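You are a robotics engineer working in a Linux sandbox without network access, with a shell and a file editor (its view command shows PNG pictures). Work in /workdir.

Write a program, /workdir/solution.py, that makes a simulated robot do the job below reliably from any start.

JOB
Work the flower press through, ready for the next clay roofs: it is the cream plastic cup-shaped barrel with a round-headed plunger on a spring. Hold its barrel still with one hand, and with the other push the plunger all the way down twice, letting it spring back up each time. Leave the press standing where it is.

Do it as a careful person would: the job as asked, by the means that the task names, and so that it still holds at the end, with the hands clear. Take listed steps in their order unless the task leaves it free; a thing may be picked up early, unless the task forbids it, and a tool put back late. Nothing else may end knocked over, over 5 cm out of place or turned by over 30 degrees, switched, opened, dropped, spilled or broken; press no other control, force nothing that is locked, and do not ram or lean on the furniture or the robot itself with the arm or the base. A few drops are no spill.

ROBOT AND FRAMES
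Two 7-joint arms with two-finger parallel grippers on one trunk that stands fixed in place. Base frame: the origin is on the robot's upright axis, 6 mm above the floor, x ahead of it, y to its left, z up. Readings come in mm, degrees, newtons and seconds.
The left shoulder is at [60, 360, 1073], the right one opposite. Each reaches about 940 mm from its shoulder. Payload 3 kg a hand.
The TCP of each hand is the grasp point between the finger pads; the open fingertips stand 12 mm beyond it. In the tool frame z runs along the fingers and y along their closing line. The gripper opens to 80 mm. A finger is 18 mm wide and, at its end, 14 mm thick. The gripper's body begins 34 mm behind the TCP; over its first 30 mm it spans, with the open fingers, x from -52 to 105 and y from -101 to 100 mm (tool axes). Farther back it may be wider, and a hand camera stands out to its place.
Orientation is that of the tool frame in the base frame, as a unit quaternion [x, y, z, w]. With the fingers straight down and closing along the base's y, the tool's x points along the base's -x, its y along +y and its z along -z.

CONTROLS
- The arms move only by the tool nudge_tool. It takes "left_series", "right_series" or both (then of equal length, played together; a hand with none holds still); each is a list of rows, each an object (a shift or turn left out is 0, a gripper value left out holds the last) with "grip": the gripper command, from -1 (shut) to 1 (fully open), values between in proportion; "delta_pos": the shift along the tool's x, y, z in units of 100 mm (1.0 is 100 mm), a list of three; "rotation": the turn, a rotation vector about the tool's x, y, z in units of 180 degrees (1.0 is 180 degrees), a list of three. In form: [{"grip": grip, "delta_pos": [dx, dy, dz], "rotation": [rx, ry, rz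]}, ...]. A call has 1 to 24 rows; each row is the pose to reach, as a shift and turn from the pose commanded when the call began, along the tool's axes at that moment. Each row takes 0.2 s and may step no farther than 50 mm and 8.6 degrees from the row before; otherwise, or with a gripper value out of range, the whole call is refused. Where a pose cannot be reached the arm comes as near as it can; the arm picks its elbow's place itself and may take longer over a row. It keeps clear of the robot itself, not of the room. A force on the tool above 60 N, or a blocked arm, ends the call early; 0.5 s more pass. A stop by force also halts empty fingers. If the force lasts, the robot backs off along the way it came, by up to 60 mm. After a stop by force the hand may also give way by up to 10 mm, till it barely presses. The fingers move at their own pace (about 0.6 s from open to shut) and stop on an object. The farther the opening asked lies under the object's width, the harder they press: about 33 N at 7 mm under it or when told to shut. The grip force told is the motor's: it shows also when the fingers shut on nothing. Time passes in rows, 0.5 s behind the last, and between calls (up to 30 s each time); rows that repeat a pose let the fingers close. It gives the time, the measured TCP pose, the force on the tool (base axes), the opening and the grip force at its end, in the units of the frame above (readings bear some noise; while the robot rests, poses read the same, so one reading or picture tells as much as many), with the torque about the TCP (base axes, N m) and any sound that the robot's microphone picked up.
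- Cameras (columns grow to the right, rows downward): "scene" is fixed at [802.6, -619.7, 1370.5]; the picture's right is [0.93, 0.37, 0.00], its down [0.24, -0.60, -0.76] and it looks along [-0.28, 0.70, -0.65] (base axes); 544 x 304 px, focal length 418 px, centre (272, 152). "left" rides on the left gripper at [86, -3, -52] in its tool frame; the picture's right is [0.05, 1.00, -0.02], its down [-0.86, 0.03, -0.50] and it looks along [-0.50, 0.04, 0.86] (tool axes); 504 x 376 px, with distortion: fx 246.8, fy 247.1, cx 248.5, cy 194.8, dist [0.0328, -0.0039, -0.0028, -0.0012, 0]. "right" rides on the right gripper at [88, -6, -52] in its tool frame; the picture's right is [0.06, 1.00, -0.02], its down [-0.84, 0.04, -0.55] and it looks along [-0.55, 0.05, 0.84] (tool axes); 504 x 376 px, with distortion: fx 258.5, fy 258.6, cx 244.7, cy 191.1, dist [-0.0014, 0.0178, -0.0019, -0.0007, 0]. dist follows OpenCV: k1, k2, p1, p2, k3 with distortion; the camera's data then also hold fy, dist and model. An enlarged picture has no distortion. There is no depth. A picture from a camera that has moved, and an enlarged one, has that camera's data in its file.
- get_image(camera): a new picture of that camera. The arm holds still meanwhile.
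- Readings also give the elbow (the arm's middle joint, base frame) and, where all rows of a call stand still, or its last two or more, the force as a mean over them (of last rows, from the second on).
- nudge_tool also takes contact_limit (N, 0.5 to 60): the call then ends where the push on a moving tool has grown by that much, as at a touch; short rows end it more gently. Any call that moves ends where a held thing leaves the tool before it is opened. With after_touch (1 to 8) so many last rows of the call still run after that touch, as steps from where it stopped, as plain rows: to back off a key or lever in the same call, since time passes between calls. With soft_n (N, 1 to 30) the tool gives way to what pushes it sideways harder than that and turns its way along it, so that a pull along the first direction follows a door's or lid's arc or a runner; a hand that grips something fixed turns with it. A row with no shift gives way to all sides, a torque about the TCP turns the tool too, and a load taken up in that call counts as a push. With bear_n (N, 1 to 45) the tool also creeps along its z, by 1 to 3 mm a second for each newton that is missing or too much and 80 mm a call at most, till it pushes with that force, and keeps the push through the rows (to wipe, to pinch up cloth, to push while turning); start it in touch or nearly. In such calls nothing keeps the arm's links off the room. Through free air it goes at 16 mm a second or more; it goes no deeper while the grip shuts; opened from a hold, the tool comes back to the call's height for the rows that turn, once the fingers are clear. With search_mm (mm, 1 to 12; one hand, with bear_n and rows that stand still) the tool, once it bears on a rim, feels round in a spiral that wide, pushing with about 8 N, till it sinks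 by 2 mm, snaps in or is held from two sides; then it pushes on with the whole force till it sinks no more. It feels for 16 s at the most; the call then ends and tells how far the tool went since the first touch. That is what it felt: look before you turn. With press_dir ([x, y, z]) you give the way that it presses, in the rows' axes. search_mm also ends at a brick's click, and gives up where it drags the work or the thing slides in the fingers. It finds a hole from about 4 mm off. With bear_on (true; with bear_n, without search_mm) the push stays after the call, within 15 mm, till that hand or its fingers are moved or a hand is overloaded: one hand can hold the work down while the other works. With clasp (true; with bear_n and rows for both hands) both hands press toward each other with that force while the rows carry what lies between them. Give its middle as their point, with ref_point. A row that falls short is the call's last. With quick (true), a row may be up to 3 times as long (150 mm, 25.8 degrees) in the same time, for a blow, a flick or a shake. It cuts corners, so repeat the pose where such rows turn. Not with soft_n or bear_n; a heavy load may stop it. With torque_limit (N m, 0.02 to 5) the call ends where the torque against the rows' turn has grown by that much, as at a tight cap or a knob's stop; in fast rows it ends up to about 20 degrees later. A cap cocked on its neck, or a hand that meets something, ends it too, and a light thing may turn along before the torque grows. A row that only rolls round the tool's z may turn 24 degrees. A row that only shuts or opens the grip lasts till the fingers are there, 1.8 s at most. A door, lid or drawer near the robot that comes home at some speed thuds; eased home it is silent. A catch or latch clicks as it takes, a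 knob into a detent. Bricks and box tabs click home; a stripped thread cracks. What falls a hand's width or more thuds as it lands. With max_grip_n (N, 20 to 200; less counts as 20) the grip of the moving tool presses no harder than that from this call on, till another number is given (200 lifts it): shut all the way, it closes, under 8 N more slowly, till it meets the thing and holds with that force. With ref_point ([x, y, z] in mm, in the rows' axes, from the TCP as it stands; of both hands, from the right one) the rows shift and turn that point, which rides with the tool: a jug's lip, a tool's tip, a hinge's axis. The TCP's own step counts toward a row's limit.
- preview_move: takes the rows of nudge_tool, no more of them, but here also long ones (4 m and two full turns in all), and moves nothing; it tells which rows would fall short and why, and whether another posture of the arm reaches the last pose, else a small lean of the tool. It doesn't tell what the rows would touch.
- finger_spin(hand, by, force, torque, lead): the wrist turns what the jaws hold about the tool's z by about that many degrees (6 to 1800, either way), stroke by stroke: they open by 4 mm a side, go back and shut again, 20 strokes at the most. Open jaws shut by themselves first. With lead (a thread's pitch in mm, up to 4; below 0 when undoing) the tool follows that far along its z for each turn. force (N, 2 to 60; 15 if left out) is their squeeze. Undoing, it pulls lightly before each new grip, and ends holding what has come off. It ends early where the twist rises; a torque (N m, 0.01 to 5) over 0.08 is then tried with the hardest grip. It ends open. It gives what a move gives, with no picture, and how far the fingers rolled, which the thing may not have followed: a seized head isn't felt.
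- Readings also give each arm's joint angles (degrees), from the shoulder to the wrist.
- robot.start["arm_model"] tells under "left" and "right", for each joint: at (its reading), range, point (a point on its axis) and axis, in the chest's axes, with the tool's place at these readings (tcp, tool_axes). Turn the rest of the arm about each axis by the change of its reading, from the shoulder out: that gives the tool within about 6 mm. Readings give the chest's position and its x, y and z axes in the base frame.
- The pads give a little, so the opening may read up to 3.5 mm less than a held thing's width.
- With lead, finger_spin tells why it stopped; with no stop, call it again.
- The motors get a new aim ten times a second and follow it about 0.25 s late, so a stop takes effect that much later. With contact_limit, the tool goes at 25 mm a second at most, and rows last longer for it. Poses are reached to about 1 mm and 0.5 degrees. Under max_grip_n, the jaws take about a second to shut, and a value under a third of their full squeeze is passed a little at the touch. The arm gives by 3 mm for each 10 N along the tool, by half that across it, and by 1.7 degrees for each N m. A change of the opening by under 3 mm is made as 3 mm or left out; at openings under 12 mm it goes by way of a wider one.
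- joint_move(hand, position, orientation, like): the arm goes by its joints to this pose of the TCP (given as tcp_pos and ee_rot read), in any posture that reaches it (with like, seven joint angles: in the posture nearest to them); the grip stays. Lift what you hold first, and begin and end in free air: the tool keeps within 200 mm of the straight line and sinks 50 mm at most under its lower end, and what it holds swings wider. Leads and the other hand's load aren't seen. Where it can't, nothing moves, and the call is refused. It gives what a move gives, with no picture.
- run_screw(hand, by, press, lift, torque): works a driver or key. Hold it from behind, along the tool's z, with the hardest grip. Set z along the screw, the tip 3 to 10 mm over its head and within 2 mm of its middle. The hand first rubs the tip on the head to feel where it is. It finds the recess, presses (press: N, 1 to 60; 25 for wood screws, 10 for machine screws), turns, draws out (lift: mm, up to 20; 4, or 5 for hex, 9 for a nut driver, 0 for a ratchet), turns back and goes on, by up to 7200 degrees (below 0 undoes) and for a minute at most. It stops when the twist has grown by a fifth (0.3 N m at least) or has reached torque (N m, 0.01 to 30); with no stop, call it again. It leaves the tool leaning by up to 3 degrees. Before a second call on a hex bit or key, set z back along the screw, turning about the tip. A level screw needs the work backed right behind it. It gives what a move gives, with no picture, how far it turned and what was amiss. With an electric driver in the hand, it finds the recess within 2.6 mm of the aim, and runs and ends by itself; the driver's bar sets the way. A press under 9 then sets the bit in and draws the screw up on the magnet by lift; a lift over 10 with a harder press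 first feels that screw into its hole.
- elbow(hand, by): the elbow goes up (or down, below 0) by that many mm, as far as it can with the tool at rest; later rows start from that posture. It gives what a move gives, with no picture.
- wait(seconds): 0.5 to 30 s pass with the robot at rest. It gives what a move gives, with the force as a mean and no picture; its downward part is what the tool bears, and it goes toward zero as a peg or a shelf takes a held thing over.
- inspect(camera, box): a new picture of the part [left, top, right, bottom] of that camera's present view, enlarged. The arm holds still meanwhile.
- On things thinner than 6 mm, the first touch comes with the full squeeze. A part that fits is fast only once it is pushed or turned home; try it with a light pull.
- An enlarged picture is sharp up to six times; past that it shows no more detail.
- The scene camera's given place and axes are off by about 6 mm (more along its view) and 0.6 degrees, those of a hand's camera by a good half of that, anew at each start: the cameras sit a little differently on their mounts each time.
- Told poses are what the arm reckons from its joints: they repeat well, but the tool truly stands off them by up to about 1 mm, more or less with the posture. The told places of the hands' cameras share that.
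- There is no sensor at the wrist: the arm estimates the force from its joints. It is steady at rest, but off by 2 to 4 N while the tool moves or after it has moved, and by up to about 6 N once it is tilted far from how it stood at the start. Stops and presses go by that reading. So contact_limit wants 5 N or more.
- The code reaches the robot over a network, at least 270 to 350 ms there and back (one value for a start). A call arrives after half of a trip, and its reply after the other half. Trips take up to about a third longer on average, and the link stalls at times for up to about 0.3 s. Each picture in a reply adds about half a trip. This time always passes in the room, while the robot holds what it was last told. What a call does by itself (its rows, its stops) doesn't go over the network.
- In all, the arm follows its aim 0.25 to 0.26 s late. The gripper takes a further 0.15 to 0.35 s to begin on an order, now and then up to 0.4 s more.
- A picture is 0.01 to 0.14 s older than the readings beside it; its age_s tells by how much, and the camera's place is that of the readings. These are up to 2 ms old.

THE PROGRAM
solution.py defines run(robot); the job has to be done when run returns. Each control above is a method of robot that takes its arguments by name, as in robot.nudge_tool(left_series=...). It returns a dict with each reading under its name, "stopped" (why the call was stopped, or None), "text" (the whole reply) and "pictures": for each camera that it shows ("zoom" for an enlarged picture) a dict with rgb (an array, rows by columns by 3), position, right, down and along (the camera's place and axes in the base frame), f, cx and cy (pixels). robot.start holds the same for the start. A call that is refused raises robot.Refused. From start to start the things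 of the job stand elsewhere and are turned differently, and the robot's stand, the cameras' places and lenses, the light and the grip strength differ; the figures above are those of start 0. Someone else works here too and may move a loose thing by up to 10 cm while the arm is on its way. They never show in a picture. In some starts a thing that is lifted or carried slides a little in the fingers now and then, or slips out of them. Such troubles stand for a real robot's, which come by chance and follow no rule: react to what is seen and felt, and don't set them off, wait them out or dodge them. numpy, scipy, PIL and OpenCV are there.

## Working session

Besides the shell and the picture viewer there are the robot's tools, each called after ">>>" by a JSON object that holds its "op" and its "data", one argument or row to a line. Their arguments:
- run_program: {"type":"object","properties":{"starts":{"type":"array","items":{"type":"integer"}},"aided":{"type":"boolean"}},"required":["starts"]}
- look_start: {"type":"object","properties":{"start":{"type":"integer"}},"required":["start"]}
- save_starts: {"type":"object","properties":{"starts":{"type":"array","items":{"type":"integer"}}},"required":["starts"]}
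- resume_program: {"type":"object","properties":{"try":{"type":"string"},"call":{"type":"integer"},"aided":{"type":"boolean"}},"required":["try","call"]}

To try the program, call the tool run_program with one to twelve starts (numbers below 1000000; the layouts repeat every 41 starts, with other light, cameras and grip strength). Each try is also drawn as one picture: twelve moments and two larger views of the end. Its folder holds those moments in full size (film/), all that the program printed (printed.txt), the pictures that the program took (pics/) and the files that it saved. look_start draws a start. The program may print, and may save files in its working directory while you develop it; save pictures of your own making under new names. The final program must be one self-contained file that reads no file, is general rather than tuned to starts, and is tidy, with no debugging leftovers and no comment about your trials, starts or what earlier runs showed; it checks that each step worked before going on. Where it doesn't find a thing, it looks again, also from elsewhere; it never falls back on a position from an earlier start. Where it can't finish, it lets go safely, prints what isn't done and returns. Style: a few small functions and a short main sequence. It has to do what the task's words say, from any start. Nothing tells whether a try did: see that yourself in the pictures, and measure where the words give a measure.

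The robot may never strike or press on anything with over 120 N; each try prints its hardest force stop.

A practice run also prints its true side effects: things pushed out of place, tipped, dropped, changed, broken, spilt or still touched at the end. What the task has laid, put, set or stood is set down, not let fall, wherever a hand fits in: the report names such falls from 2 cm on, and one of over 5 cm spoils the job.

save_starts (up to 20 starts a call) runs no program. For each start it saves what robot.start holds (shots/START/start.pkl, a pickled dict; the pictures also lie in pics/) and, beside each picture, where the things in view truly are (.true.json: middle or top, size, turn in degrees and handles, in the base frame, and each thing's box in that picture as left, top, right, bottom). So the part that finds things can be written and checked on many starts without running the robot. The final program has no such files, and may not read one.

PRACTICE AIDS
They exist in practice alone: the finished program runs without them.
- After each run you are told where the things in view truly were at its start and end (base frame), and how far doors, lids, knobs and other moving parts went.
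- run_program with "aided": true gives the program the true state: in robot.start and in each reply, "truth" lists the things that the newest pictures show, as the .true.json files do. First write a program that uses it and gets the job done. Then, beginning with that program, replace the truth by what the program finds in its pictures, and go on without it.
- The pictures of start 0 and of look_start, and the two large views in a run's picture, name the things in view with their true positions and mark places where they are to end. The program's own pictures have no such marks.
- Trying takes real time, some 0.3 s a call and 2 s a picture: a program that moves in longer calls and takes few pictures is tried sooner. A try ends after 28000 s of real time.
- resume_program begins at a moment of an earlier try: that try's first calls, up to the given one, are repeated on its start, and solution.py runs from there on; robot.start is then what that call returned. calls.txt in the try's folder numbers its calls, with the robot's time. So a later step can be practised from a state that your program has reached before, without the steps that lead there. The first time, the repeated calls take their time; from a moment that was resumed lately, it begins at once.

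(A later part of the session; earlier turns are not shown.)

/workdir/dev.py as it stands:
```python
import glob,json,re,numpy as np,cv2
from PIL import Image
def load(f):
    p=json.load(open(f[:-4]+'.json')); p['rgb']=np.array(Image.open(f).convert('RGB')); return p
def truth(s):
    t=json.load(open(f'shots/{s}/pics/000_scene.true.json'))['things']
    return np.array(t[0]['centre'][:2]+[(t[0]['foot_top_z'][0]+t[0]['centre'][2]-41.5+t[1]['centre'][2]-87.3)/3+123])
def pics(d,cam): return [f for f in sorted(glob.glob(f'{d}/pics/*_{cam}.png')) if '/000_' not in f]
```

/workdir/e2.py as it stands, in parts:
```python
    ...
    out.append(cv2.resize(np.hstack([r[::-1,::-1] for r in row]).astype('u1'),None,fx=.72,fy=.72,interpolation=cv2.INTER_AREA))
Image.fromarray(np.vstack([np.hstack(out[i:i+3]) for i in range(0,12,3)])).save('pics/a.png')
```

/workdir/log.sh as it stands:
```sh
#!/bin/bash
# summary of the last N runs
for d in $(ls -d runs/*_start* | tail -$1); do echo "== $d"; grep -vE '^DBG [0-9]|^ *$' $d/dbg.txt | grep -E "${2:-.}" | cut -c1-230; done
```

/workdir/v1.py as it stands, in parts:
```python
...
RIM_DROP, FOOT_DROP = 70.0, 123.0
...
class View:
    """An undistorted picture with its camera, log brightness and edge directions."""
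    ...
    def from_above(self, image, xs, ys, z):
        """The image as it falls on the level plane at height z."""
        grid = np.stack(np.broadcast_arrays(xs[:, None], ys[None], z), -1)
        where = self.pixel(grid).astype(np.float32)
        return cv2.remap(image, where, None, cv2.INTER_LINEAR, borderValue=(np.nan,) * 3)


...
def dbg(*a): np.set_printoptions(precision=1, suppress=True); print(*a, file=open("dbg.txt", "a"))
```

View /workdir/runs/010_start15/film.png

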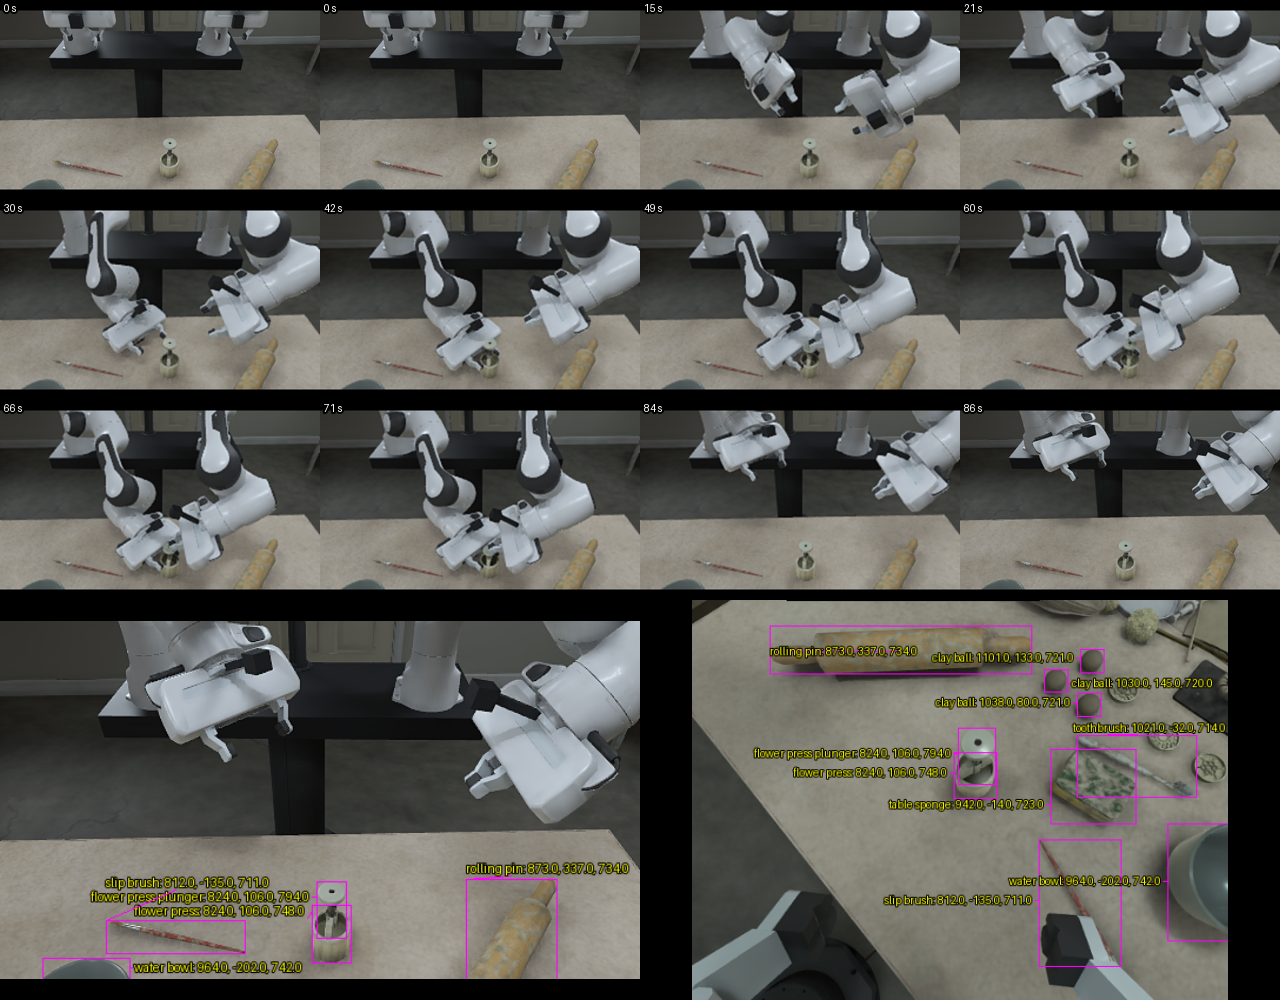

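```bash
cd /workdir && ./log.sh 12 'tri|plan|hole'
```

```text
== runs/010_start1
DBG tri [611.6 274.7 822.5  -0.3   0.2  -0.3  -0.2] [0.]
DBG plan Plan(holder='left', pusher='right', headings={'left': -45, 'right': 85.0})
DBG tri [609.3 276.7 823.5  -3.2  -1.1   1.6   1.9] [0.2]
DBG hole right [ 3.  -1.7  0. ]
DBG hole right [-0.1  0.   0. ]
DBG hole right [ 0.1 -0.1  0. ]
DBG hole right [ 0.1 -0.1  0. ]
DBG hole right [ 0.  -0.1  0. ]
DBG hole left [ 4.8 -2.3  0. ]
DBG hole left [-0.5 -0.6  0. ]
DBG hole left [-0.5 -0.5  0. ]
DBG tri [612.  275.5 823.1   0.1  -0.1   0.1   0.1] [0.]
== runs/010_start11
DBG tri [739.8  16.1 832.6   1.1  -0.7   1.1   0.7] [0.]
DBG plan Plan(holder='right', pusher='left', headings={'right': 50, 'left': -80.0})
DBG tri [736.9  18.6 838.1  -2.2  -3.4   1.8   1.1] [0.2]
DBG hole left [ 1.9 -0.7  0. ]
DBG hole left [-0.1 -0.   0. ]
DBG hole left [-0.  -0.1  0. ]
DBG hole left [-0.  -0.1  0. ]
DBG hole left [ 0.3 -0.4  0. ]
DBG hole right [-1.  -4.2  0. ]
DBG hole right [0.1 0.2 0. ]
DBG hole right [-0.9  1.7  0. ]
DBG tri [739.2  15.3 832.3   0.8  -0.4   0.8   0.4] [0.]
== runs/010_start12
DBG tri [636.4 -32.9 834.4  -3.    1.4  -2.8  -1.8] [0.2]
DBG plan Plan(holder='right', pusher='left', headings={'right': 50, 'left': -80.0})
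DBG tri [636.2 -34.6 831.5  -2.7   3.1  -1.7  -1.9] [0.8]
DBG hole left [-1.9  1.5  0. ]
DBG hole left [-0. -0.  0.]
DBG hole left [-0.1 -0.1  0. ]
DBG hole left [-0.  -0.1  0. ]
DBG hole left [ 1.  -0.8  0. ]
DBG hole right [6.7 2.5 0. ]
DBG hole right [-0.2  0.2  0. ]
DBG hole right [-0.1  0.3  0. ]
DBG tri [638.3 -33.4 834.   -3.2   1.1  -3.   -1.6] [0.2]
== runs/010_start13
DBG tri [843.5   7.3 820.9  -0.3   0.2  -0.3  -0.2] [0.]
DBG plan Plan(holder='right', pusher='left', headings={'right': 50, 'left': -80.0})
DBG tri [839.7   5.4 822.6  -2.1   1.9   3.6  -1. ] [0.2]
DBG hole left [3.5 1.5 0. ]
DBG hole left [0.1 0.  0. ]
DBG hole left [0.2 0.  0. ]
DBG hole left [0.1 0.  0. ]
DBG hole left [-0.1  0.3  0. ]
DBG hole right [3.8 1.5 0. ]
DBG hole right [-0.2 -0.3  0. ]
DBG hole right [-0.3 -0.5  0. ]
DBG tri [843.2   6.  821.8  -0.    0.   -0.   -0. ] [0.]
== runs/010_start14
DBG tri [616.1 -75.2 831.3   0.9  -0.5   0.9   0.6] [0.]
DBG plan Plan(holder='right', pusher='left', headings={'right': 50, 'left': -80.0})
DBG tri [616.1 -77.1 833.3   2.4   0.2   1.2  -1.3] [0.1]
DBG hole left [0.8 1.8 0. ]
DBG hole left [-0.2  0.2  0. ]
DBG hole left [-0.1  0.2  0. ]
DBG hole left [-0.2  0.2  0. ]
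DBG hole left [ 0.5 -0.8  0. ]
DBG hole right [-2.3  1.   0. ]
DBG hole right [-0.2  0.6  0. ]
DBG hole right [-0.2  0.3  0. ]
DBG tri [617.1 -75.7 832.3   0.8  -0.4   0.8   0.5] [0.]
== runs/010_start15
DBG tri [812.7 118.9 836.4   1.8  -1.    1.8   1. ] [0.1]
DBG plan Plan(holder='right', pusher='left', headings={'right': 45, 'left': -85.0})
DBG tri [814.  116.4 829.6   4.5   3.1   1.6   1.4] [0.4]
DBG hole left [ 1.7 -1.3  0. ]
DBG hole left [ 0.1 -0.   0. ]
DBG hole left [0.1 0.  0. ]
DBG hole left [ 0.1 -0.1  0. ]
DBG hole left [ 0.5 -0.5  0. ]
DBG hole right [-0.9  7.1  0. ]
DBG hole right [ 0.  -0.1  0. ]
DBG hole right [ 0.1 -0.2  0. ]
DBG tri [822.7 108.3 834.5   1.5  -0.7   1.5   0.7] [0.1]
== runs/010_start16
DBG tri [634.4 161.2 847.7   1.4  -0.7   1.4   0.8] [0.1]
DBG plan Plan(holder='right', pusher='left', headings={'right': 65, 'left': -65.0})
DBG tri [636.2 165.7 840.3   1.1  -1.5  -2.9   5.3] [0.5]
DBG hole left [-0.1 -6.6  0. ]
DBG hole left [-0.1  0.1  0. ]
DBG hole left [-0.1  0.   0. ]
DBG hole left [0. 0. 0.]
DBG hole left [-0.2  0.2  0. ]
DBG hole right [-1.2 -2.1  0. ]
DBG hole right [-0.2  0.   0. ]
DBG hole right [-0.2  0.1  0. ]
DBG tri [633.2 161.9 847.2   1.1  -0.5   1.    0.5] [0.]
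== runs/010_start17
DBG tri [686.2 -25.7 833.2   0.7  -0.4   0.8   0.4] [0.]
DBG plan Plan(holder='right', pusher='left', headings={'right': 50, 'left': -80.0})
DBG tri [684.4 -29.8 826.6   0.3   5.7   3.2   0.1] [0.6]
DBG hole left [ 3.3 -0.1  0. ]
DBG hole left [ 0.1 -0.   0. ]
DBG hole left [ 0.1 -0.   0. ]
DBG hole left [ 0.1 -0.1  0. ]
DBG hole left [ 0.8 -0.9  0. ]
DBG hole right [6.6 8.2 0. ]
DBG hole right [-0.7 -0.2  0. ]
DBG hole right [-0.6 -0.1  0. ]
DBG tri [686.9 -27.  833.3   1.   -0.5   1.    0.4] [0.]
== runs/010_start2
DBG tri [738.6 176.2 841.5  -2.    1.3  -2.1  -1.2] [0.1]
DBG plan Plan(holder='right', pusher='left', headings={'right': 60, 'left': -70.0})
DBG tri [736.2 177.8 842.5  -4.4  -0.3  -0.9  -0.6] [0.4]
DBG hole left [-1.   0.2  0. ]
DBG hole left [0. 0. 0.]
DBG hole left [0.1 0.1 0. ]
DBG hole left [0.1 0.1 0. ]
DBG hole left [ 0.4 -0.2  0. ]
DBG hole right [ 2.4 -3.6  0. ]
DBG hole right [ 0.3 -0.1  0. ]
DBG hole right [ 0.4 -0.2  0. ]
DBG tri [738.9 175.9 841.5  -2.2   1.2  -2.3  -1.1] [0.1]
== runs/010_start3
DBG tri [ 630.1 -154.6  827.8   -0.8    0.4   -0.7   -0.6] [0.]
DBG plan Plan(holder='right', pusher='left', headings={'right': 45, 'left': -85.0})
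DBG tri [ 627.3 -154.6  832.6   -2.5   -0.7    1.    -2. ] [0.1]
DBG hole left [0.6 2.4 0. ]
DBG hole left [0.1 0.1 0. ]
DBG hole left [ 0. -0.  0.]
DBG hole left [ 0. -0.  0.]
DBG hole left [ 0.5 -0.5  0. ]
DBG hole right [-0.1 -2.7  0. ]
DBG hole right [-0.3  0.1  0. ]
DBG hole right [-0.3  0.   0. ]
DBG tri [ 629.4 -155.5  829.6   -0.8    0.3   -0.7   -0.5] [0.]
== runs/010_start7
DBG tri [ 777.6 -193.3  832.9    0.8   -0.5    0.8    0.5] [0.]
DBG plan Plan(holder='right', pusher='left', headings={'right': 65, 'left': -65.0})
DBG tri [ 772.4 -192.5  830.9   -3.5    1.2    3.6    3.4] [0.4]
DBG hole left [ 4.9 -1.3  0. ]
DBG hole left [ 0. -0.  0.]
DBG hole left [0.1 0.  0. ]
DBG hole left [0. 0. 0.]
DBG hole left [ 1.  -0.4  0. ]
DBG hole right [ 1.8 -2.5  0. ]
DBG hole right [-0.4  0.   0. ]
DBG hole right [-0.3  0.1  0. ]
DBG tri [ 778.  -194.3  833.9    0.7   -0.4    0.7    0.4] [0.]
== runs/010_start9
DBG tri [749.8 173.9 824.4  -0.3   0.2  -0.3  -0.2] [0.]
DBG plan Plan(holder='right', pusher='left', headings={'right': 55, 'left': -75.0})
DBG tri [747.5 173.6 825.8  -1.9  -0.2   1.8  -0.2] [1.1]
DBG hole left [1.8 0.3 0. ]
DBG hole left [ 0.1 -0.   0. ]
DBG hole left [-0.  0.  0.]
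DBG hole left [ 0. -0.  0.]
DBG hole left [ 0.3 -0.1  0. ]
DBG hole right [-0.6 -3.4  0. ]
DBG hole right [ 0.4 -0.   0. ]
DBG hole right [ 0.4 -0.1  0. ]
DBG tri [750.3 174.2 824.4  -0.3   0.1  -0.3  -0.1] [0.]
```

```bash
cd /workdir && cp solution.py v2.py && cat > e3.py <<'EOF'
import sys
from dev import *
from v2 import *
import v2
v2.dbg=lambda *a:None
out=[]
for d in sorted(glob.glob(sys.argv[1])):
    s=int(d.split('start')[1]); head=truth(s)
    near=np.arange(-300.,301,2); views=[]; row=[]
    for cam in ('left','right'):
        p=load(pics(d,cam)[1]); v=View(p); views.append(v)
        top=v.from_above(v.colour,head[0]+near,head[1]+near,head[2]-FOOT_DROP)
        ref=np.nanmedian(top[125:200,90:210])
        row.append(np.nan_to_num(np.exp(top-ref)*150).clip(0,255))
    a,b=find_clutter(views,head)
    m=(row[0]+row[1])/2
    m2=m.copy()
    for sp,c in ((a,(255,255,0)),(b,(255,0,0))):
        ij=((sp+300)/2).astype(int); m2[ij[:,0],ij[:,1]]=c
    im=np.ascontiguousarray(np.hstack([m[::-1,::-1],m2[::-1,::-1]]).astype('u1'))
    cv2.putText(im,str(s),(5,20),0,.7,(0,255,255),2)
    out.append(im)
    print(s,[(h,round(in_the_way((a,b),h),1)) for h in (45,55,65,75,85,-45,-55,-65,-75,-85)])
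while len(out)%3: out.append(out[0]*0)
Image.fromarray(np.vstack([np.hstack(out[i:i+3]) for i in range(0,len(out),3)])).save('pics/a.png')
EOF
python e3.py 'runs/010_*'
cat > solution.py <<'EOF'
def run(robot):
    r = robot.get_image(camera="left")
    print([(t.get("name"), t.get("centre")) for t in (r["truth"]["things"] if isinstance(r["truth"], dict) and "things" in r["truth"] else [])] or str(r["truth"])[:600])
EOF
```

```text
1 [(45, np.float64(0.0)), (55, np.float64(0.0)), (65, np.float64(4.6)), (75, np.float64(18.1)), (85, np.float64(25.2)), (-45, np.float64(0.0)), (-55, np.float64(0.0)), (-65, np.float64(0.0)), (-75, np.float64(5.2)), (-85, np.float64(11.8))]
11 [(45, np.float64(0.1)), (55, np.float64(0.0)), (65, np.float64(0.0)), (75, np.float64(0.0)), (85, np.float64(0.0)), (-45, np.float64(0.5)), (-55, np.float64(0.0)), (-65, np.float64(0.0)), (-75, np.float64(0.0)), (-85, np.float64(0.0))]
12 [(45, np.float64(0.0)), (55, np.float64(0.0)), (65, np.float64(0.0)), (75, np.float64(0.0)), (85, np.float64(0.0)), (-45, np.float64(0.0)), (-55, np.float64(0.0)), (-65, np.float64(8.8)), (-75, np.float64(17.5)), (-85, np.float64(9.8))]
13 [(45, np.float64(0.2)), (55, np.float64(1.2)), (65, np.float64(13.0)), (75, np.float64(24.3)), (85, np.float64(40.2)), (-45, np.float64(0.3)), (-55, np.float64(5.4)), (-65, np.float64(16.2)), (-75, np.float64(33.6)), (-85, np.float64(44.8))]
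14 [(45, np.float64(0.0)), (55, np.float64(0.0)), (65, np.float64(0.0)), (75, np.float64(0.0)), (85, np.float64(0.0)), (-45, np.float64(0.1)), (-55, np.float64(0.0)), (-65, np.float64(0.0)), (-75, np.float64(4.8)), (-85, np.float64(0.8))]
15 [(45, np.float64(0.0)), (55, np.float64(1.6)), (65, np.float64(5.4)), (75, np.float64(14.2)), (85, np.float64(34.0)), (-45, np.float64(0.0)), (-55, np.float64(5.3)), (-65, np.float64(30.0)), (-75, np.float64(58.4)), (-85, np.float64(85.9))]
16 [(45, np.float64(0.0)), (55, np.float64(0.0)), (65, np.float64(0.0)), (75, np.float64(0.0)), (85, np.float64(0.0)), (-45, np.float64(0.0)), (-55, np.float64(0.0)), (-65, np.float64(0.0)), (-75, np.float64(0.0)), (-85, np.float64(0.0))]
17 [(45, np.float64(0.0)), (55, np.float64(0.0)), (65, np.float64(0.0)), (75, np.float64(0.0)), (85, np.float64(0.0)), (-45, np.float64(0.0)), (-55, np.float64(0.0)), (-65, np.float64(0.0)), (-75, np.float64(0.0)), (-85, np.float64(0.0))]
2 [(45, np.float64(0.0)), (55, np.float64(0.0)), (65, np.float64(0.0)), (75, np.float64(0.0)), (85, np.float64(0.0)), (-45, np.float64(0.0)), (-55, np.float64(0.0)), (-65, np.float64(0.0)), (-75, np.float64(6.6)), (-85, np.float64(3.7))]
3 [(45, np.float64(0.0)), (55, np.float64(0.0)), (65, np.float64(0.0)), (75, np.float64(0.0)), (85, np.float64(0.0)), (-45, np.float64(0.0)), (-55, np.float64(0.0)), (-65, np.float64(0.0)), (-75, np.float64(3.6)), (-85, np.float64(0.5))]
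7 [(45, np.float64(0.0)), (55, np.float64(0.0)), (65, np.float64(0.0)), (75, np.float64(1.6)), (85, np.float64(10.2)), (-45, np.float64(0.0)), (-55, np.float64(0.0)), (-65, np.float64(0.0)), (-75, np.float64(0.8)), (-85, np.float64(6.9))]
9 [(45, np.float64(0.0)), (55, np.float64(0.0)), (65, np.float64(0.0)), (75, np.float64(0.0)), (85, np.float64(0.0)), (-45, np.float64(16.7)), (-55, np.float64(20.1)), (-65, np.float64(26.6)), (-75, np.float64(38.4)), (-85, np.float64(59.2))]
```

>>> {"op": "resume_program", "data": {
  "try": "010_start15",
  "call": 51,
  "aided": true
}}

```text
start 15: the program ran to its end; ended at 82 s after 1 calls; force stops 0; side effects: none; picture: runs/011_start15/film.png
truly, at the start (base frame, mm): flower press middle [814.0, 117.0, 748.0], turned -99.0 degrees; flower press plunger middle [814.0, 117.0, 794.0], slid to -0.0 (shut 0.0, open 33.0); slip brush middle [812.0, -135.0, 711.0], turned -102.0 degrees
truly, at the end (base frame, mm): flower press middle [824.0, 106.0, 748.0], turned -100.0 degrees; flower press plunger middle [824.0, 106.0, 794.0], slid to -0.0 (shut 0.0, open 33.0); table sponge middle [942.0, -14.0, 723.0]; slip brush middle [812.0, -135.0, 711.0], turned -102.0 degrees; toothbrush middle [1021.0, -32.0, 714.0], turned -71.0 degrees; rolling pin middle [873.0, 337.0, 734.0], turned -38.0 degrees; clay ball middle [1038.0, 80.0, 721.0]; clay ball middle [1030.0, 145.0, 720.0]; water bowl middle [964.0, -202.0, 742.0], turned -54.0 degrees; sunflower die middle [1092.0, -32.0, 710.0], turned -37.0 degrees; clay ball middle [1101.0, 133.0, 721.0]; peony die middle [1107.0, 65.0, 710.0], turned -45.0 degrees; blossom die middle [1103.0, -110.0, 710.0], turned 52.0 degrees
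truly, parts that move: flower press plunger slides from 0 (shut) to 33 (open) mm: -0 at the start, -0 to 26.9 on the way, -0 at the end
[{'name': 'flower press', 'centre': [824.0, 106.0, 748.0], 'size': [56.0, 56.0, 83.0], 'yaw': -100.0, 'tilt': 0, 'foot_top_z': [706.0, 789.0]}, {'name': 'flower press plunger', 'centre': [824.0, 106.0, 794.0], 'moves': 'slides', 'axis': [0.0, 0.0, -1.0], 'now': -0.0, 'shut_open': [0.0, 33.0]}, {'name': 'table sponge', 'centre': [942.0, -14.0, 723.0], 'corners': [[982.0, -50.0, 709.0], [959.0, 37.0, 709.0], [901.0, 21.0, 709.0], [924.0, -65.0, 723.0]], 'top_z': 738.0}, {'name': 'slip brush', 'centre': [812.0, -135.0, 711.0], 'size': [230.0, 9.0, 10.0], 'yaw': -102.0, 'tilt': 0, 'foot_top_z': [7
```

View /workdir/pics/a.png

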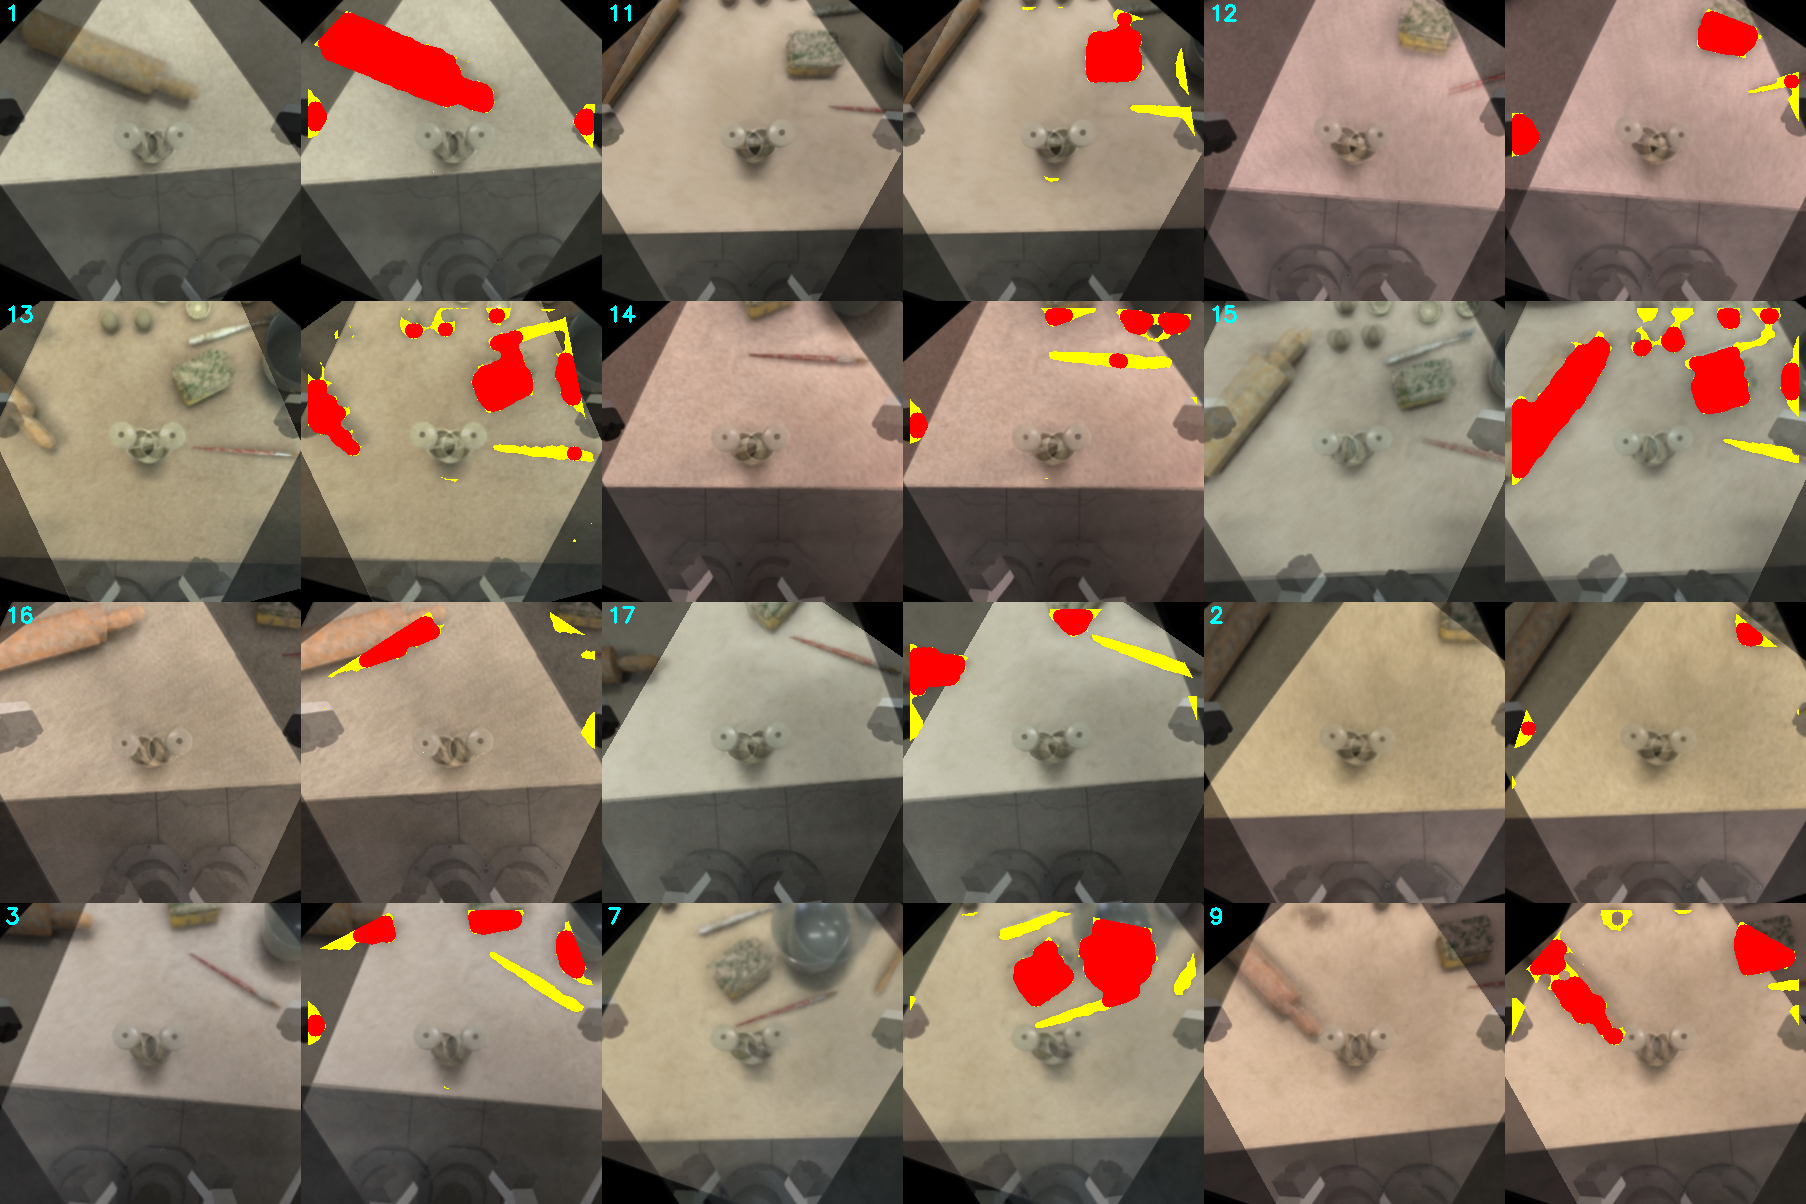

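```bash
cd /workdir && cat > solution.py <<'EOF'
import numpy as np
def where(robot):
    r = robot.get_image(camera="left")
    print([(t["name"], t["centre"]) for t in r["truth"] if t["name"]=="flower press"])
def run(robot):
    where(robot)
    r = robot.nudge_tool(right_series=[{"delta_pos":[0,0,-0.0975*k]} for k in range(1,8)], contact_limit=30)
    print(r["time"], r["right_tcp_pos"], r["right_joint angles"], r["stopped"]); print(r["text"][:300])
    where(robot)
EOF
```

```text
(no output)
```

>>> {"op": "resume_program", "data": {
  "try": "010_start15",
  "call": 50,
  "aided": true
}}

```text
start 15: the program ran to its end; ended at 83 s after 3 calls; force stops 0; side effects: none; picture: runs/012_start15/film.png
truly, at the start (base frame, mm): flower press middle [814.0, 117.0, 748.0], turned -99.0 degrees; flower press plunger middle [814.0, 117.0, 794.0], slid to -0.0 (shut 0.0, open 33.0); slip brush middle [812.0, -135.0, 711.0], turned -102.0 degrees
truly, at the end (base frame, mm): flower press middle [819.0, 111.0, 748.0], turned -97.0 degrees; flower press plunger middle [819.0, 111.0, 794.0], slid to -0.0 (shut 0.0, open 33.0); table sponge middle [942.0, -14.0, 723.0]; slip brush middle [812.0, -135.0, 711.0], turned -102.0 degrees; toothbrush middle [1021.0, -32.0, 714.0], turned -71.0 degrees; rolling pin middle [873.0, 337.0, 734.0], turned -38.0 degrees; clay ball middle [1038.0, 80.0, 721.0]; clay ball middle [1030.0, 145.0, 720.0]; water bowl middle [964.0, -202.0, 742.0], turned -54.0 degrees; sunflower die middle [1092.0, -32.0, 710.0], turned -37.0 degrees; clay ball middle [1101.0, 133.0, 721.0]; peony die middle [1107.0, 65.0, 710.0], turned -45.0 degrees; blossom die middle [1103.0, -110.0, 710.0], turned 52.0 degrees
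truly, parts that move: flower press plunger slides from 0 (shut) to 33 (open) mm: -0 at the start, -0 to 26.9 on the way, -0 at the end
[('flower press', [814.0, 117.0, 748.0])]
82.7 [761.6, 64.6, 771.1] [16.3, 67.1, 17.7, 72.4, 149.4, 34.3, 4.3] None
time: 82.7
left_tcp_pos: [802.0, 275.8, 994.2]
left_ee_rot: [0.678, -0.627, 0.283, 0.26]
left_force: [1.6, 1.8, 1.5]
left_wrist_torque: [-0.12, 0.17, -0.3]
left_gripper_width: 0.0
left_finger_force: 17.3
left_joint angles: [18.0, 45.4, -32.5, 74.2, 69.2, 81.7, 65.8]
left_elbow: [334.2, 317.0, 1244.8
[('flower press', [819.0, 111.0, 748.0])]
```

```bash
cd /workdir && cat > solution.py <<'EOF'
import numpy as np
def where(robot):
    r = robot.get_image(camera="left")
    print([(t["name"], t["centre"]) for t in r["truth"] if t["name"]=="flower press"])
def run(robot):
    print(robot.preview_move(right_series=[{"delta_pos":[0,0,-0.0975*k]} for k in range(1,8)])["text"][:600])
    for k in range(7):
        r = robot.nudge_tool(right_series=[{"delta_pos":[0,0,-0.0975]}], contact_limit=30)
        print(r["time"], r["right_tcp_pos"], r["right_joint angles"], r["right_elbow"], r["stopped"])
        where(robot)
EOF
```

```text
(no output)
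```

>>> {"op": "resume_program", "data": {
  "try": "010_start15",
  "call": 50,
  "aided": true
}}

```text
start 15: the program ran to its end; ended at 91 s after 15 calls; force stops 0; side effects: none; picture: runs/013_start15/film.png
truly, at the start (base frame, mm): flower press middle [814.0, 117.0, 748.0], turned -99.0 degrees; flower press plunger middle [814.0, 117.0, 794.0], slid to -0.0 (shut 0.0, open 33.0); slip brush middle [812.0, -135.0, 711.0], turned -102.0 degrees
truly, at the end (base frame, mm): flower press middle [823.0, 108.0, 748.0], turned -98.0 degrees; flower press plunger middle [823.0, 108.0, 794.0], slid to -0.0 (shut 0.0, open 33.0); table sponge middle [942.0, -14.0, 723.0]; slip brush middle [812.0, -135.0, 711.0], turned -102.0 degrees; toothbrush middle [1021.0, -32.0, 714.0], turned -71.0 degrees; rolling pin middle [873.0, 337.0, 734.0], turned -38.0 degrees; clay ball middle [1038.0, 80.0, 721.0]; clay ball middle [1030.0, 145.0, 720.0]; water bowl middle [964.0, -202.0, 742.0], turned -54.0 degrees; sunflower die middle [1092.0, -32.0, 710.0], turned -37.0 degrees; clay ball middle [1101.0, 133.0, 721.0]; peony die middle [1107.0, 65.0, 710.0], turned -45.0 degrees; blossom die middle [1103.0, -110.0, 710.0], turned 52.0 degrees
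truly, parts that move: flower press plunger slides from 0 (shut) to 33 (open) mm: -0 at the start, -0 to -0 on the way, -0 at the end
every row is in reach
80.4 [802.6, 104.6, 758.8] [26.0, 83.8, 12.8, 40.6, 141.9, 23.1, 18.9] [342.0, -202.1, 1027.0] None
[('flower press', [823.0, 108.0, 748.0])]
82.1 [795.2, 98.3, 760.9] [23.7, 79.3, 14.2, 49.0, 144.8, 26.0, 14.1] [350.1, -211.0, 1053.1] None
[('flower press', [823.0, 108.0, 748.0])]
83.8 [788.7, 90.8, 762.6] [22.0, 76.1, 14.8, 55.2, 146.4, 28.3, 11.4] [354.0, -218.0, 1072.1] None
[('flower press', [823.0, 108.0, 748.0])]
85.5 [782.1, 84.7, 765.3] [20.7, 73.4, 15.3, 60.2, 147.6, 30.1, 9.4] [357.0, -225.1, 1086.8] None
[('flower press', [823.0, 108.0, 748.0])]
87.2 [775.5, 77.8, 767.2] [19.4, 70.9, 15.6, 64.8, 148.6, 31.9, 7.8] [358.8, -230.9, 1101.1] None
[('flower press', [823.0, 108.0, 748.0])]
88.9 [768.7, 71.1, 769.2] [18.4, 68.8, 15.9, 68.9, 149.4, 33.5, 6.5] [360.0, -236.9, 1113.8] None
[('flower press', [823.0, 108.0, 748.0])]
90.5 [761.6, 64.1, 771.1] [17.3, 66.7, 16.2, 72.9, 150.1, 35.1, 5.4] [359.8, -242.0, 1124.9] None
[('flower press', [823.0, 108.0, 748.0])]
```

```bash
cd /workdir && cat > solution.py <<'EOF'
import numpy as np
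def where(robot):
    r = robot.get_image(camera="left")
    print([(t["name"], t["centre"]) for t in r["truth"] if t["name"]=="flower press"])
def run(robot):
    print(robot.start.get("arm_model",{}).get("right",{}).get("range"))
    for k in range(3):
        r = robot.nudge_tool(right_series=[{"delta_pos":[0,0,-0.02*k]} for k in range(1,12)])
        print(r["time"], r["right_tcp_pos"], r["right_joint angles"], r["right_elbow"], r["stopped"])
    where(robot)
EOF
python - <<'EOF'
import pickle
s=pickle.load(open('/workdir/shots/15/start.pkl','rb'))
print(s['arm_model']['right']['range'])
EOF
cd /workdir; python - <<'EOF'
import glob,re,ast,numpy as np
# largest joint changes between consecutive calls close to the press
for d in sorted(glob.glob('runs/010_*')):
    rows=[]
    for l in open(d+'/dbg.txt'):
        m=re.match(r'DBG ([\d.]+) (\(.*\)) (\(.*\))',l)
        if m: rows.append((float(m[1]),ast.literal_eval(m[2]),ast.literal_eval(m[3])))
    h=1 if rows[6][1][0][2]<rows[6][2][0][2] else 2
    print(d)
    for i in (1,2,3,4,5,6,len(rows)-2,len(rows)-1): print('   ',rows[i][0],rows[i][h][2], rows[i][3-h][2])
EOF
```

```text
[[-164.0, 164.0], [-99.0, 99.0], [-164.0, 164.0], [6.0, 174.0], [-164.0, 164.0], [-33.0, 179.0], [-209.0, 119.0]]
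runs/010_start1
    8.8 [-20, -5, 1, 142, 61, 52, 57] [65, 22, -14, 112, 84, 10, 93]
    15.1 [-12, 6, 6, 147, 108, 42, -59] [55, 43, -18, 93, 98, 42, -28]
    20.5 [-14, 6, 7, 147, 106, 42, 32] [52, 42, -14, 93, 96, 41, 62]
    29.1 [-23, 38, 7, 137, 117, 72, 2] [53, 43, -15, 93, 97, 41, 62]
    31.7 [-21, 41, 9, 133, 120, 70, 2] [53, 43, -15, 93, 97, 41, 62]
    34.7 [-18, 44, 11, 128, 124, 67, 3] [53, 43, -15, 93, 97, 41, 62]
    74.8 [-23, 39, 8, 137, 117, 71, 2] [58, 27, -23, 104, 75, 42, 79]
    77.6 [-20, -17, 9, 156, 76, 39, 63] [58, 27, -23, 104, 75, 42, 79]
runs/010_start11
    8.4 [63, 18, -45, 120, 84, 38, 76] [40, 12, -26, 123, 77, 36, 74]
    14.5 [64, 37, -42, 113, 124, 38, -33] [29, 38, -21, 99, 86, 60, -36]
    20.1 [52, 32, -28, 112, 123, 33, 52] [29, 38, -21, 99, 86, 60, 55]
    29.0 [44, 52, -23, 108, 154, 64, 26] [29, 38, -21, 99, 86, 60, 55]
    31.8 [43, 56, -22, 101, 154, 61, 28] [29, 38, -21, 99, 86, 60, 55]
    34.8 [44, 61, -22, 90, 156, 56, 30] [29, 38, -21, 99, 86, 60, 55]
    87.6 [44, 52, -23, 108, 154, 64, 26] [33, 24, -30, 105, 68, 60, 67]
    90.6 [53, 11, -28, 124, 85, 21, 81] [33, 24, -29, 105, 68, 60, 67]
runs/010_start12
    9.1 [10, -6, 8, 142, 79, 29, 71] [17, -2, 10, 138, 82, 23, 75]
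    15.2 [18, 15, 7, 132, 131, 26, -61] [14, 25, 7, 118, 86, 43, -42]
    20.9 [8, 15, 17, 132, 132, 25, 27] [14, 24, 7, 119, 87, 42, 48]
    30.0 [6, 41, 11, 128, 143, 64, 1] [14, 24, 7, 119, 87, 42, 48]
    32.8 [8, 44, 12, 122, 145, 62, 2] [14, 24, 7, 119, 87, 42, 48]
    35.9 [10, 48, 12, 114, 146, 58, 2] [14, 24, 7, 119, 87, 42, 48]
    82.1 [6, 41, 12, 128, 144, 64, 1] [14, 9, 2, 125, 65, 44, 68]
    85.0 [7, -6, 18, 144, 94, 19, 69] [14, 9, 2, 125, 65, 44, 68]
runs/010_start13
    8.4 [38, 32, -30, 98, 77, 45, 82] [38, 32, -30, 98, 77, 45, 82]
    14.6 [38, 45, -21, 91, 109, 32, -26] [22, 57, -19, 68, 83, 64, -23]
    20.2 [31, 44, -12, 91, 106, 28, 62] [23, 58, -20, 68, 84, 64, 67]
    28.7 [22, 62, -6, 82, 140, 51, 27] [23, 58, -20, 68, 84, 64, 67]
    31.4 [25, 68, -7, 72, 140, 48, 30] [23, 58, -20, 68, 84, 64, 67]
    34.4 [26, 78, -7, 54, 137, 41, 37] [23, 58, -20, 68, 84, 64, 67]
    78.5 [22, 63, -5, 81, 139, 51, 28] [27, 46, -31, 75, 73, 70, 75]
    81.3 [33, 25, -15, 106, 77, 26, 87] [27, 46, -31, 75, 73, 70, 75]
runs/010_start14
    8.8 [2, -7, 11, 145, 78, 34, 67] [24, 2, 10, 135, 88, 18, 73]
    14.8 [9, 10, 12, 139, 129, 29, -63] [20, 24, 6, 119, 91, 40, -43]
    20.4 [2, 11, 19, 138, 128, 29, 28] [19, 25, 7, 119, 91, 39, 47]
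    29.1 [-2, 39, 13, 134, 138, 67, -1] [19, 25, 7, 119, 91, 39, 47]
    31.9 [0, 42, 14, 128, 140, 64, 0] [19, 25, 7, 119, 91, 39, 47]
    34.8 [3, 46, 15, 121, 142, 60, 0] [19, 25, 7, 119, 91, 39, 47]
    77.8 [-2, 39, 14, 133, 138, 66, -1] [20, 8, 2, 126, 67, 40, 71]
    80.7 [1, -13, 19, 150, 90, 24, 70] [20, 8, 2, 126, 67, 40, 71]
runs/010_start15
    8.7 [58, 38, -44, 94, 84, 45, 90] [34, 25, -35, 106, 75, 52, 75]
    15.1 [62, 53, -38, 87, 121, 26, -13] [16, 52, -23, 75, 78, 77, -31]
    20.6 [50, 48, -21, 85, 114, 19, 72] [17, 52, -26, 76, 80, 77, 59]
    29.8 [45, 66, -21, 77, 164, 44, 29] [17, 52, -26, 76, 80, 77, 59]
    32.5 [39, 72, -13, 63, 159, 37, 27] [17, 52, -26, 76, 80, 77, 59]
    35.4 [37, 93, -14, 26, 152, 21, 39] [17, 52, -26, 76, 80, 77, 59]
    81.0 [16, 67, 18, 72, 149, 34, 4] [18, 45, -32, 74, 69, 82, 66]
    83.9 [-6, 54, 61, 74, 124, -33, 15] [19, 46, -34, 74, 70, 82, 66]
runs/010_start16
    8.6 [58, 9, -20, 124, 78, 18, 89] [-8, -8, 8, 141, 67, 43, 70]
    14.3 [59, 29, -22, 112, 118, 31, -38] [-6, 12, 8, 135, 89, 46, -48]
    20.1 [49, 28, -11, 112, 115, 27, 51] [-5, 12, 8, 135, 89, 46, 42]
    29.3 [43, 49, -9, 106, 146, 60, 20] [-5, 12, 8, 135, 89, 46, 42]
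    31.9 [45, 54, -10, 98, 147, 57, 22] [-5, 12, 8, 135, 89, 46, 42]
    34.8 [45, 59, -9, 88, 148, 52, 24] [-5, 12, 8, 135, 89, 46, 42]
    74.3 [44, 50, -10, 105, 146, 60, 20] [-7, -4, 4, 140, 65, 47, 64]
    77.2 [51, 11, -13, 123, 79, 21, 84] [-7, -4, 4, 140, 65, 47, 64]
runs/010_start17
    8.9 [10, 5, 7, 132, 76, 29, 72] [32, 7, -9, 129, 79, 26, 75]
    15.2 [18, 20, 6, 123, 125, 24, -56] [24, 31, -7, 109, 86, 50, -39]
    21.0 [6, 22, 19, 122, 125, 22, 31] [25, 31, -8, 109, 87, 50, 52]
    30.2 [3, 45, 13, 118, 140, 59, 3] [25, 31, -8, 109, 87, 50, 51]
    33.0 [5, 49, 14, 112, 142, 56, 4] [25, 31, -8, 109, 87, 50, 51]
    36.1 [8, 54, 14, 103, 142, 52, 5] [25, 31, -8, 109, 87, 50, 51]
    87.6 [3, 46, 14, 118, 140, 58, 3] [28, 17, -15, 115, 66, 50, 68]
    90.4 [2, 2, 21, 136, 89, 18, 72] [28, 17, -15, 115, 66, 50, 68]
runs/010_start2
    8.6 [67, 28, -38, 105, 80, 32, 93] [46, 13, -52, 122, 71, 53, 68]
    14.6 [61, 45, -32, 93, 114, 33, -22] [32, 34, -39, 111, 91, 68, -41]
    20.0 [53, 43, -21, 92, 110, 29, 67] [32, 34, -39, 111, 92, 68, 49]
    28.6 [46, 60, -16, 86, 148, 52, 31] [32, 34, -39, 111, 92, 68, 49]
    31.2 [45, 66, -16, 75, 148, 48, 33] [32, 34, -39, 111, 92, 68, 49]
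    34.2 [45, 76, -15, 58, 146, 40, 38] [32, 34, -39, 111, 92, 68, 49]
    79.0 [45, 61, -16, 84, 148, 52, 31] [38, 21, -49, 114, 71, 66, 62]
    81.8 [57, 25, -26, 107, 78, 26, 92] [38, 21, -49, 114, 70, 66, 62]
runs/010_start3
    8.9 [-11, -8, 10, 145, 71, 42, 64] [45, 10, -4, 126, 87, 14, 80]
    15.2 [-2, 9, 14, 142, 125, 32, -62] [42, 34, -13, 106, 93, 47, -36]
    20.8 [-7, 9, 19, 142, 125, 31, 27] [40, 33, -12, 106, 93, 46, 53]
    29.5 [-14, 39, 16, 136, 133, 66, -2] [40, 34, -12, 106, 93, 46, 53]
    32.2 [-12, 42, 17, 131, 136, 64, -2] [40, 34, -11, 106, 93, 46, 53]
    35.1 [-9, 46, 18, 124, 138, 60, -2] [40, 34, -11, 106, 93, 46, 53]
    79.7 [-14, 39, 16, 135, 134, 66, -2] [43, 18, -18, 114, 70, 46, 72]
    82.6 [-11, -16, 21, 153, 88, 29, 69] [43, 18, -18, 114, 70, 46, 72]
runs/010_start7
    9.0 [31, 20, -40, 115, 73, 56, 66] [67, 39, -42, 96, 86, 37, 94]
    15.1 [23, 36, -30, 106, 91, 62, -38] [58, 55, -36, 81, 110, 42, -15]
    20.7 [22, 36, -29, 106, 91, 62, 52] [53, 53, -28, 80, 104, 38, 75]
    29.8 [9, 56, -17, 97, 112, 80, 31] [53, 53, -28, 80, 104, 38, 75]
    32.6 [11, 59, -16, 93, 114, 78, 33] [53, 53, -28, 80, 104, 38, 75]
    35.6 [13, 62, -14, 88, 116, 74, 34] [53, 53, -28, 80, 104, 38, 75]
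    82.1 [10, 57, -17, 96, 112, 80, 31] [63, 38, -41, 95, 85, 41, 90]
    85.1 [27, 22, -38, 111, 71, 61, 65] [63, 38, -41, 95, 85, 41, 90]
runs/010_start9
    9.0 [67, 30, -39, 104, 84, 32, 91] [34, 13, -39, 122, 71, 51, 67]
    15.1 [64, 49, -35, 91, 120, 31, -20] [21, 38, -28, 104, 86, 69, -42]
    20.7 [54, 45, -20, 90, 116, 24, 65] [22, 38, -29, 103, 86, 69, 49]
    29.6 [48, 63, -19, 84, 156, 50, 29] [22, 38, -29, 103, 86, 69, 49]
    32.3 [47, 70, -18, 72, 156, 45, 32] [22, 38, -29, 103, 86, 69, 49]
    35.5 [42, 80, -10, 50, 150, 35, 32] [22, 38, -29, 103, 86, 69, 49]
    78.7 [39, 62, -8, 81, 152, 47, 23] [26, 26, -38, 106, 68, 69, 60]
    81.6 [45, 25, -9, 107, 75, 16, 95] [26, 26, -38, 106, 68, 69, 60]
```

>>> {"op": "resume_program", "data": {
  "try": "010_start15",
  "call": 50,
  "aided": true
}}

```text
start 15: the program ran to its end; ended at 88 s after 4 calls; force stops 0; side effects: none; picture: runs/014_start15/film.png
truly, at the start (base frame, mm): flower press middle [814.0, 117.0, 748.0], turned -99.0 degrees; flower press plunger middle [814.0, 117.0, 794.0], slid to -0.0 (shut 0.0, open 33.0); slip brush middle [812.0, -135.0, 711.0], turned -102.0 degrees
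truly, at the end (base frame, mm): flower press middle [814.0, 117.0, 748.0], turned -99.0 degrees; flower press plunger middle [814.0, 117.0, 794.0], slid to -0.0 (shut 0.0, open 33.0); table sponge middle [942.0, -14.0, 723.0]; slip brush middle [812.0, -135.0, 711.0], turned -102.0 degrees; toothbrush middle [1021.0, -32.0, 714.0], turned -71.0 degrees; rolling pin middle [873.0, 337.0, 734.0], turned -38.0 degrees; clay ball middle [1038.0, 80.0, 721.0]; clay ball middle [1030.0, 145.0, 720.0]; water bowl middle [964.0, -202.0, 742.0], turned -54.0 degrees; clay ball middle [1101.0, 133.0, 721.0]; sunflower die middle [1092.0, -32.0, 710.0], turned -37.0 degrees; peony die middle [1107.0, 65.0, 710.0], turned -45.0 degrees; blossom die middle [1103.0, -110.0, 710.0], turned 52.0 degrees
truly, parts that move: flower press plunger slides from 0 (shut) to 33 (open) mm: -0 at the start, -0 to -0 on the way, -0 at the end
[[-164.0, 164.0], [-99.0, 99.0], [-164.0, 164.0], [6.0, 174.0], [-164.0, 164.0], [-33.0, 179.0], [-209.0, 119.0]]
81.7 [793.9, 95.9, 761.8] [32.2, 76.8, -2.0, 52.7, 153.3, 30.5, 22.4] [338.0, -189.1, 1065.0] None
84.7 [778.3, 81.2, 766.0] [31.0, 70.3, -1.2, 64.5, 155.1, 35.3, 18.7] [340.1, -194.0, 1102.1] None
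87.7 [763.5, 65.8, 770.6] [30.0, 65.3, -0.8, 73.5, 155.9, 39.1, 16.4] [338.9, -200.0, 1130.0] None
[('flower press', [814.0, 117.0, 748.0])]
```

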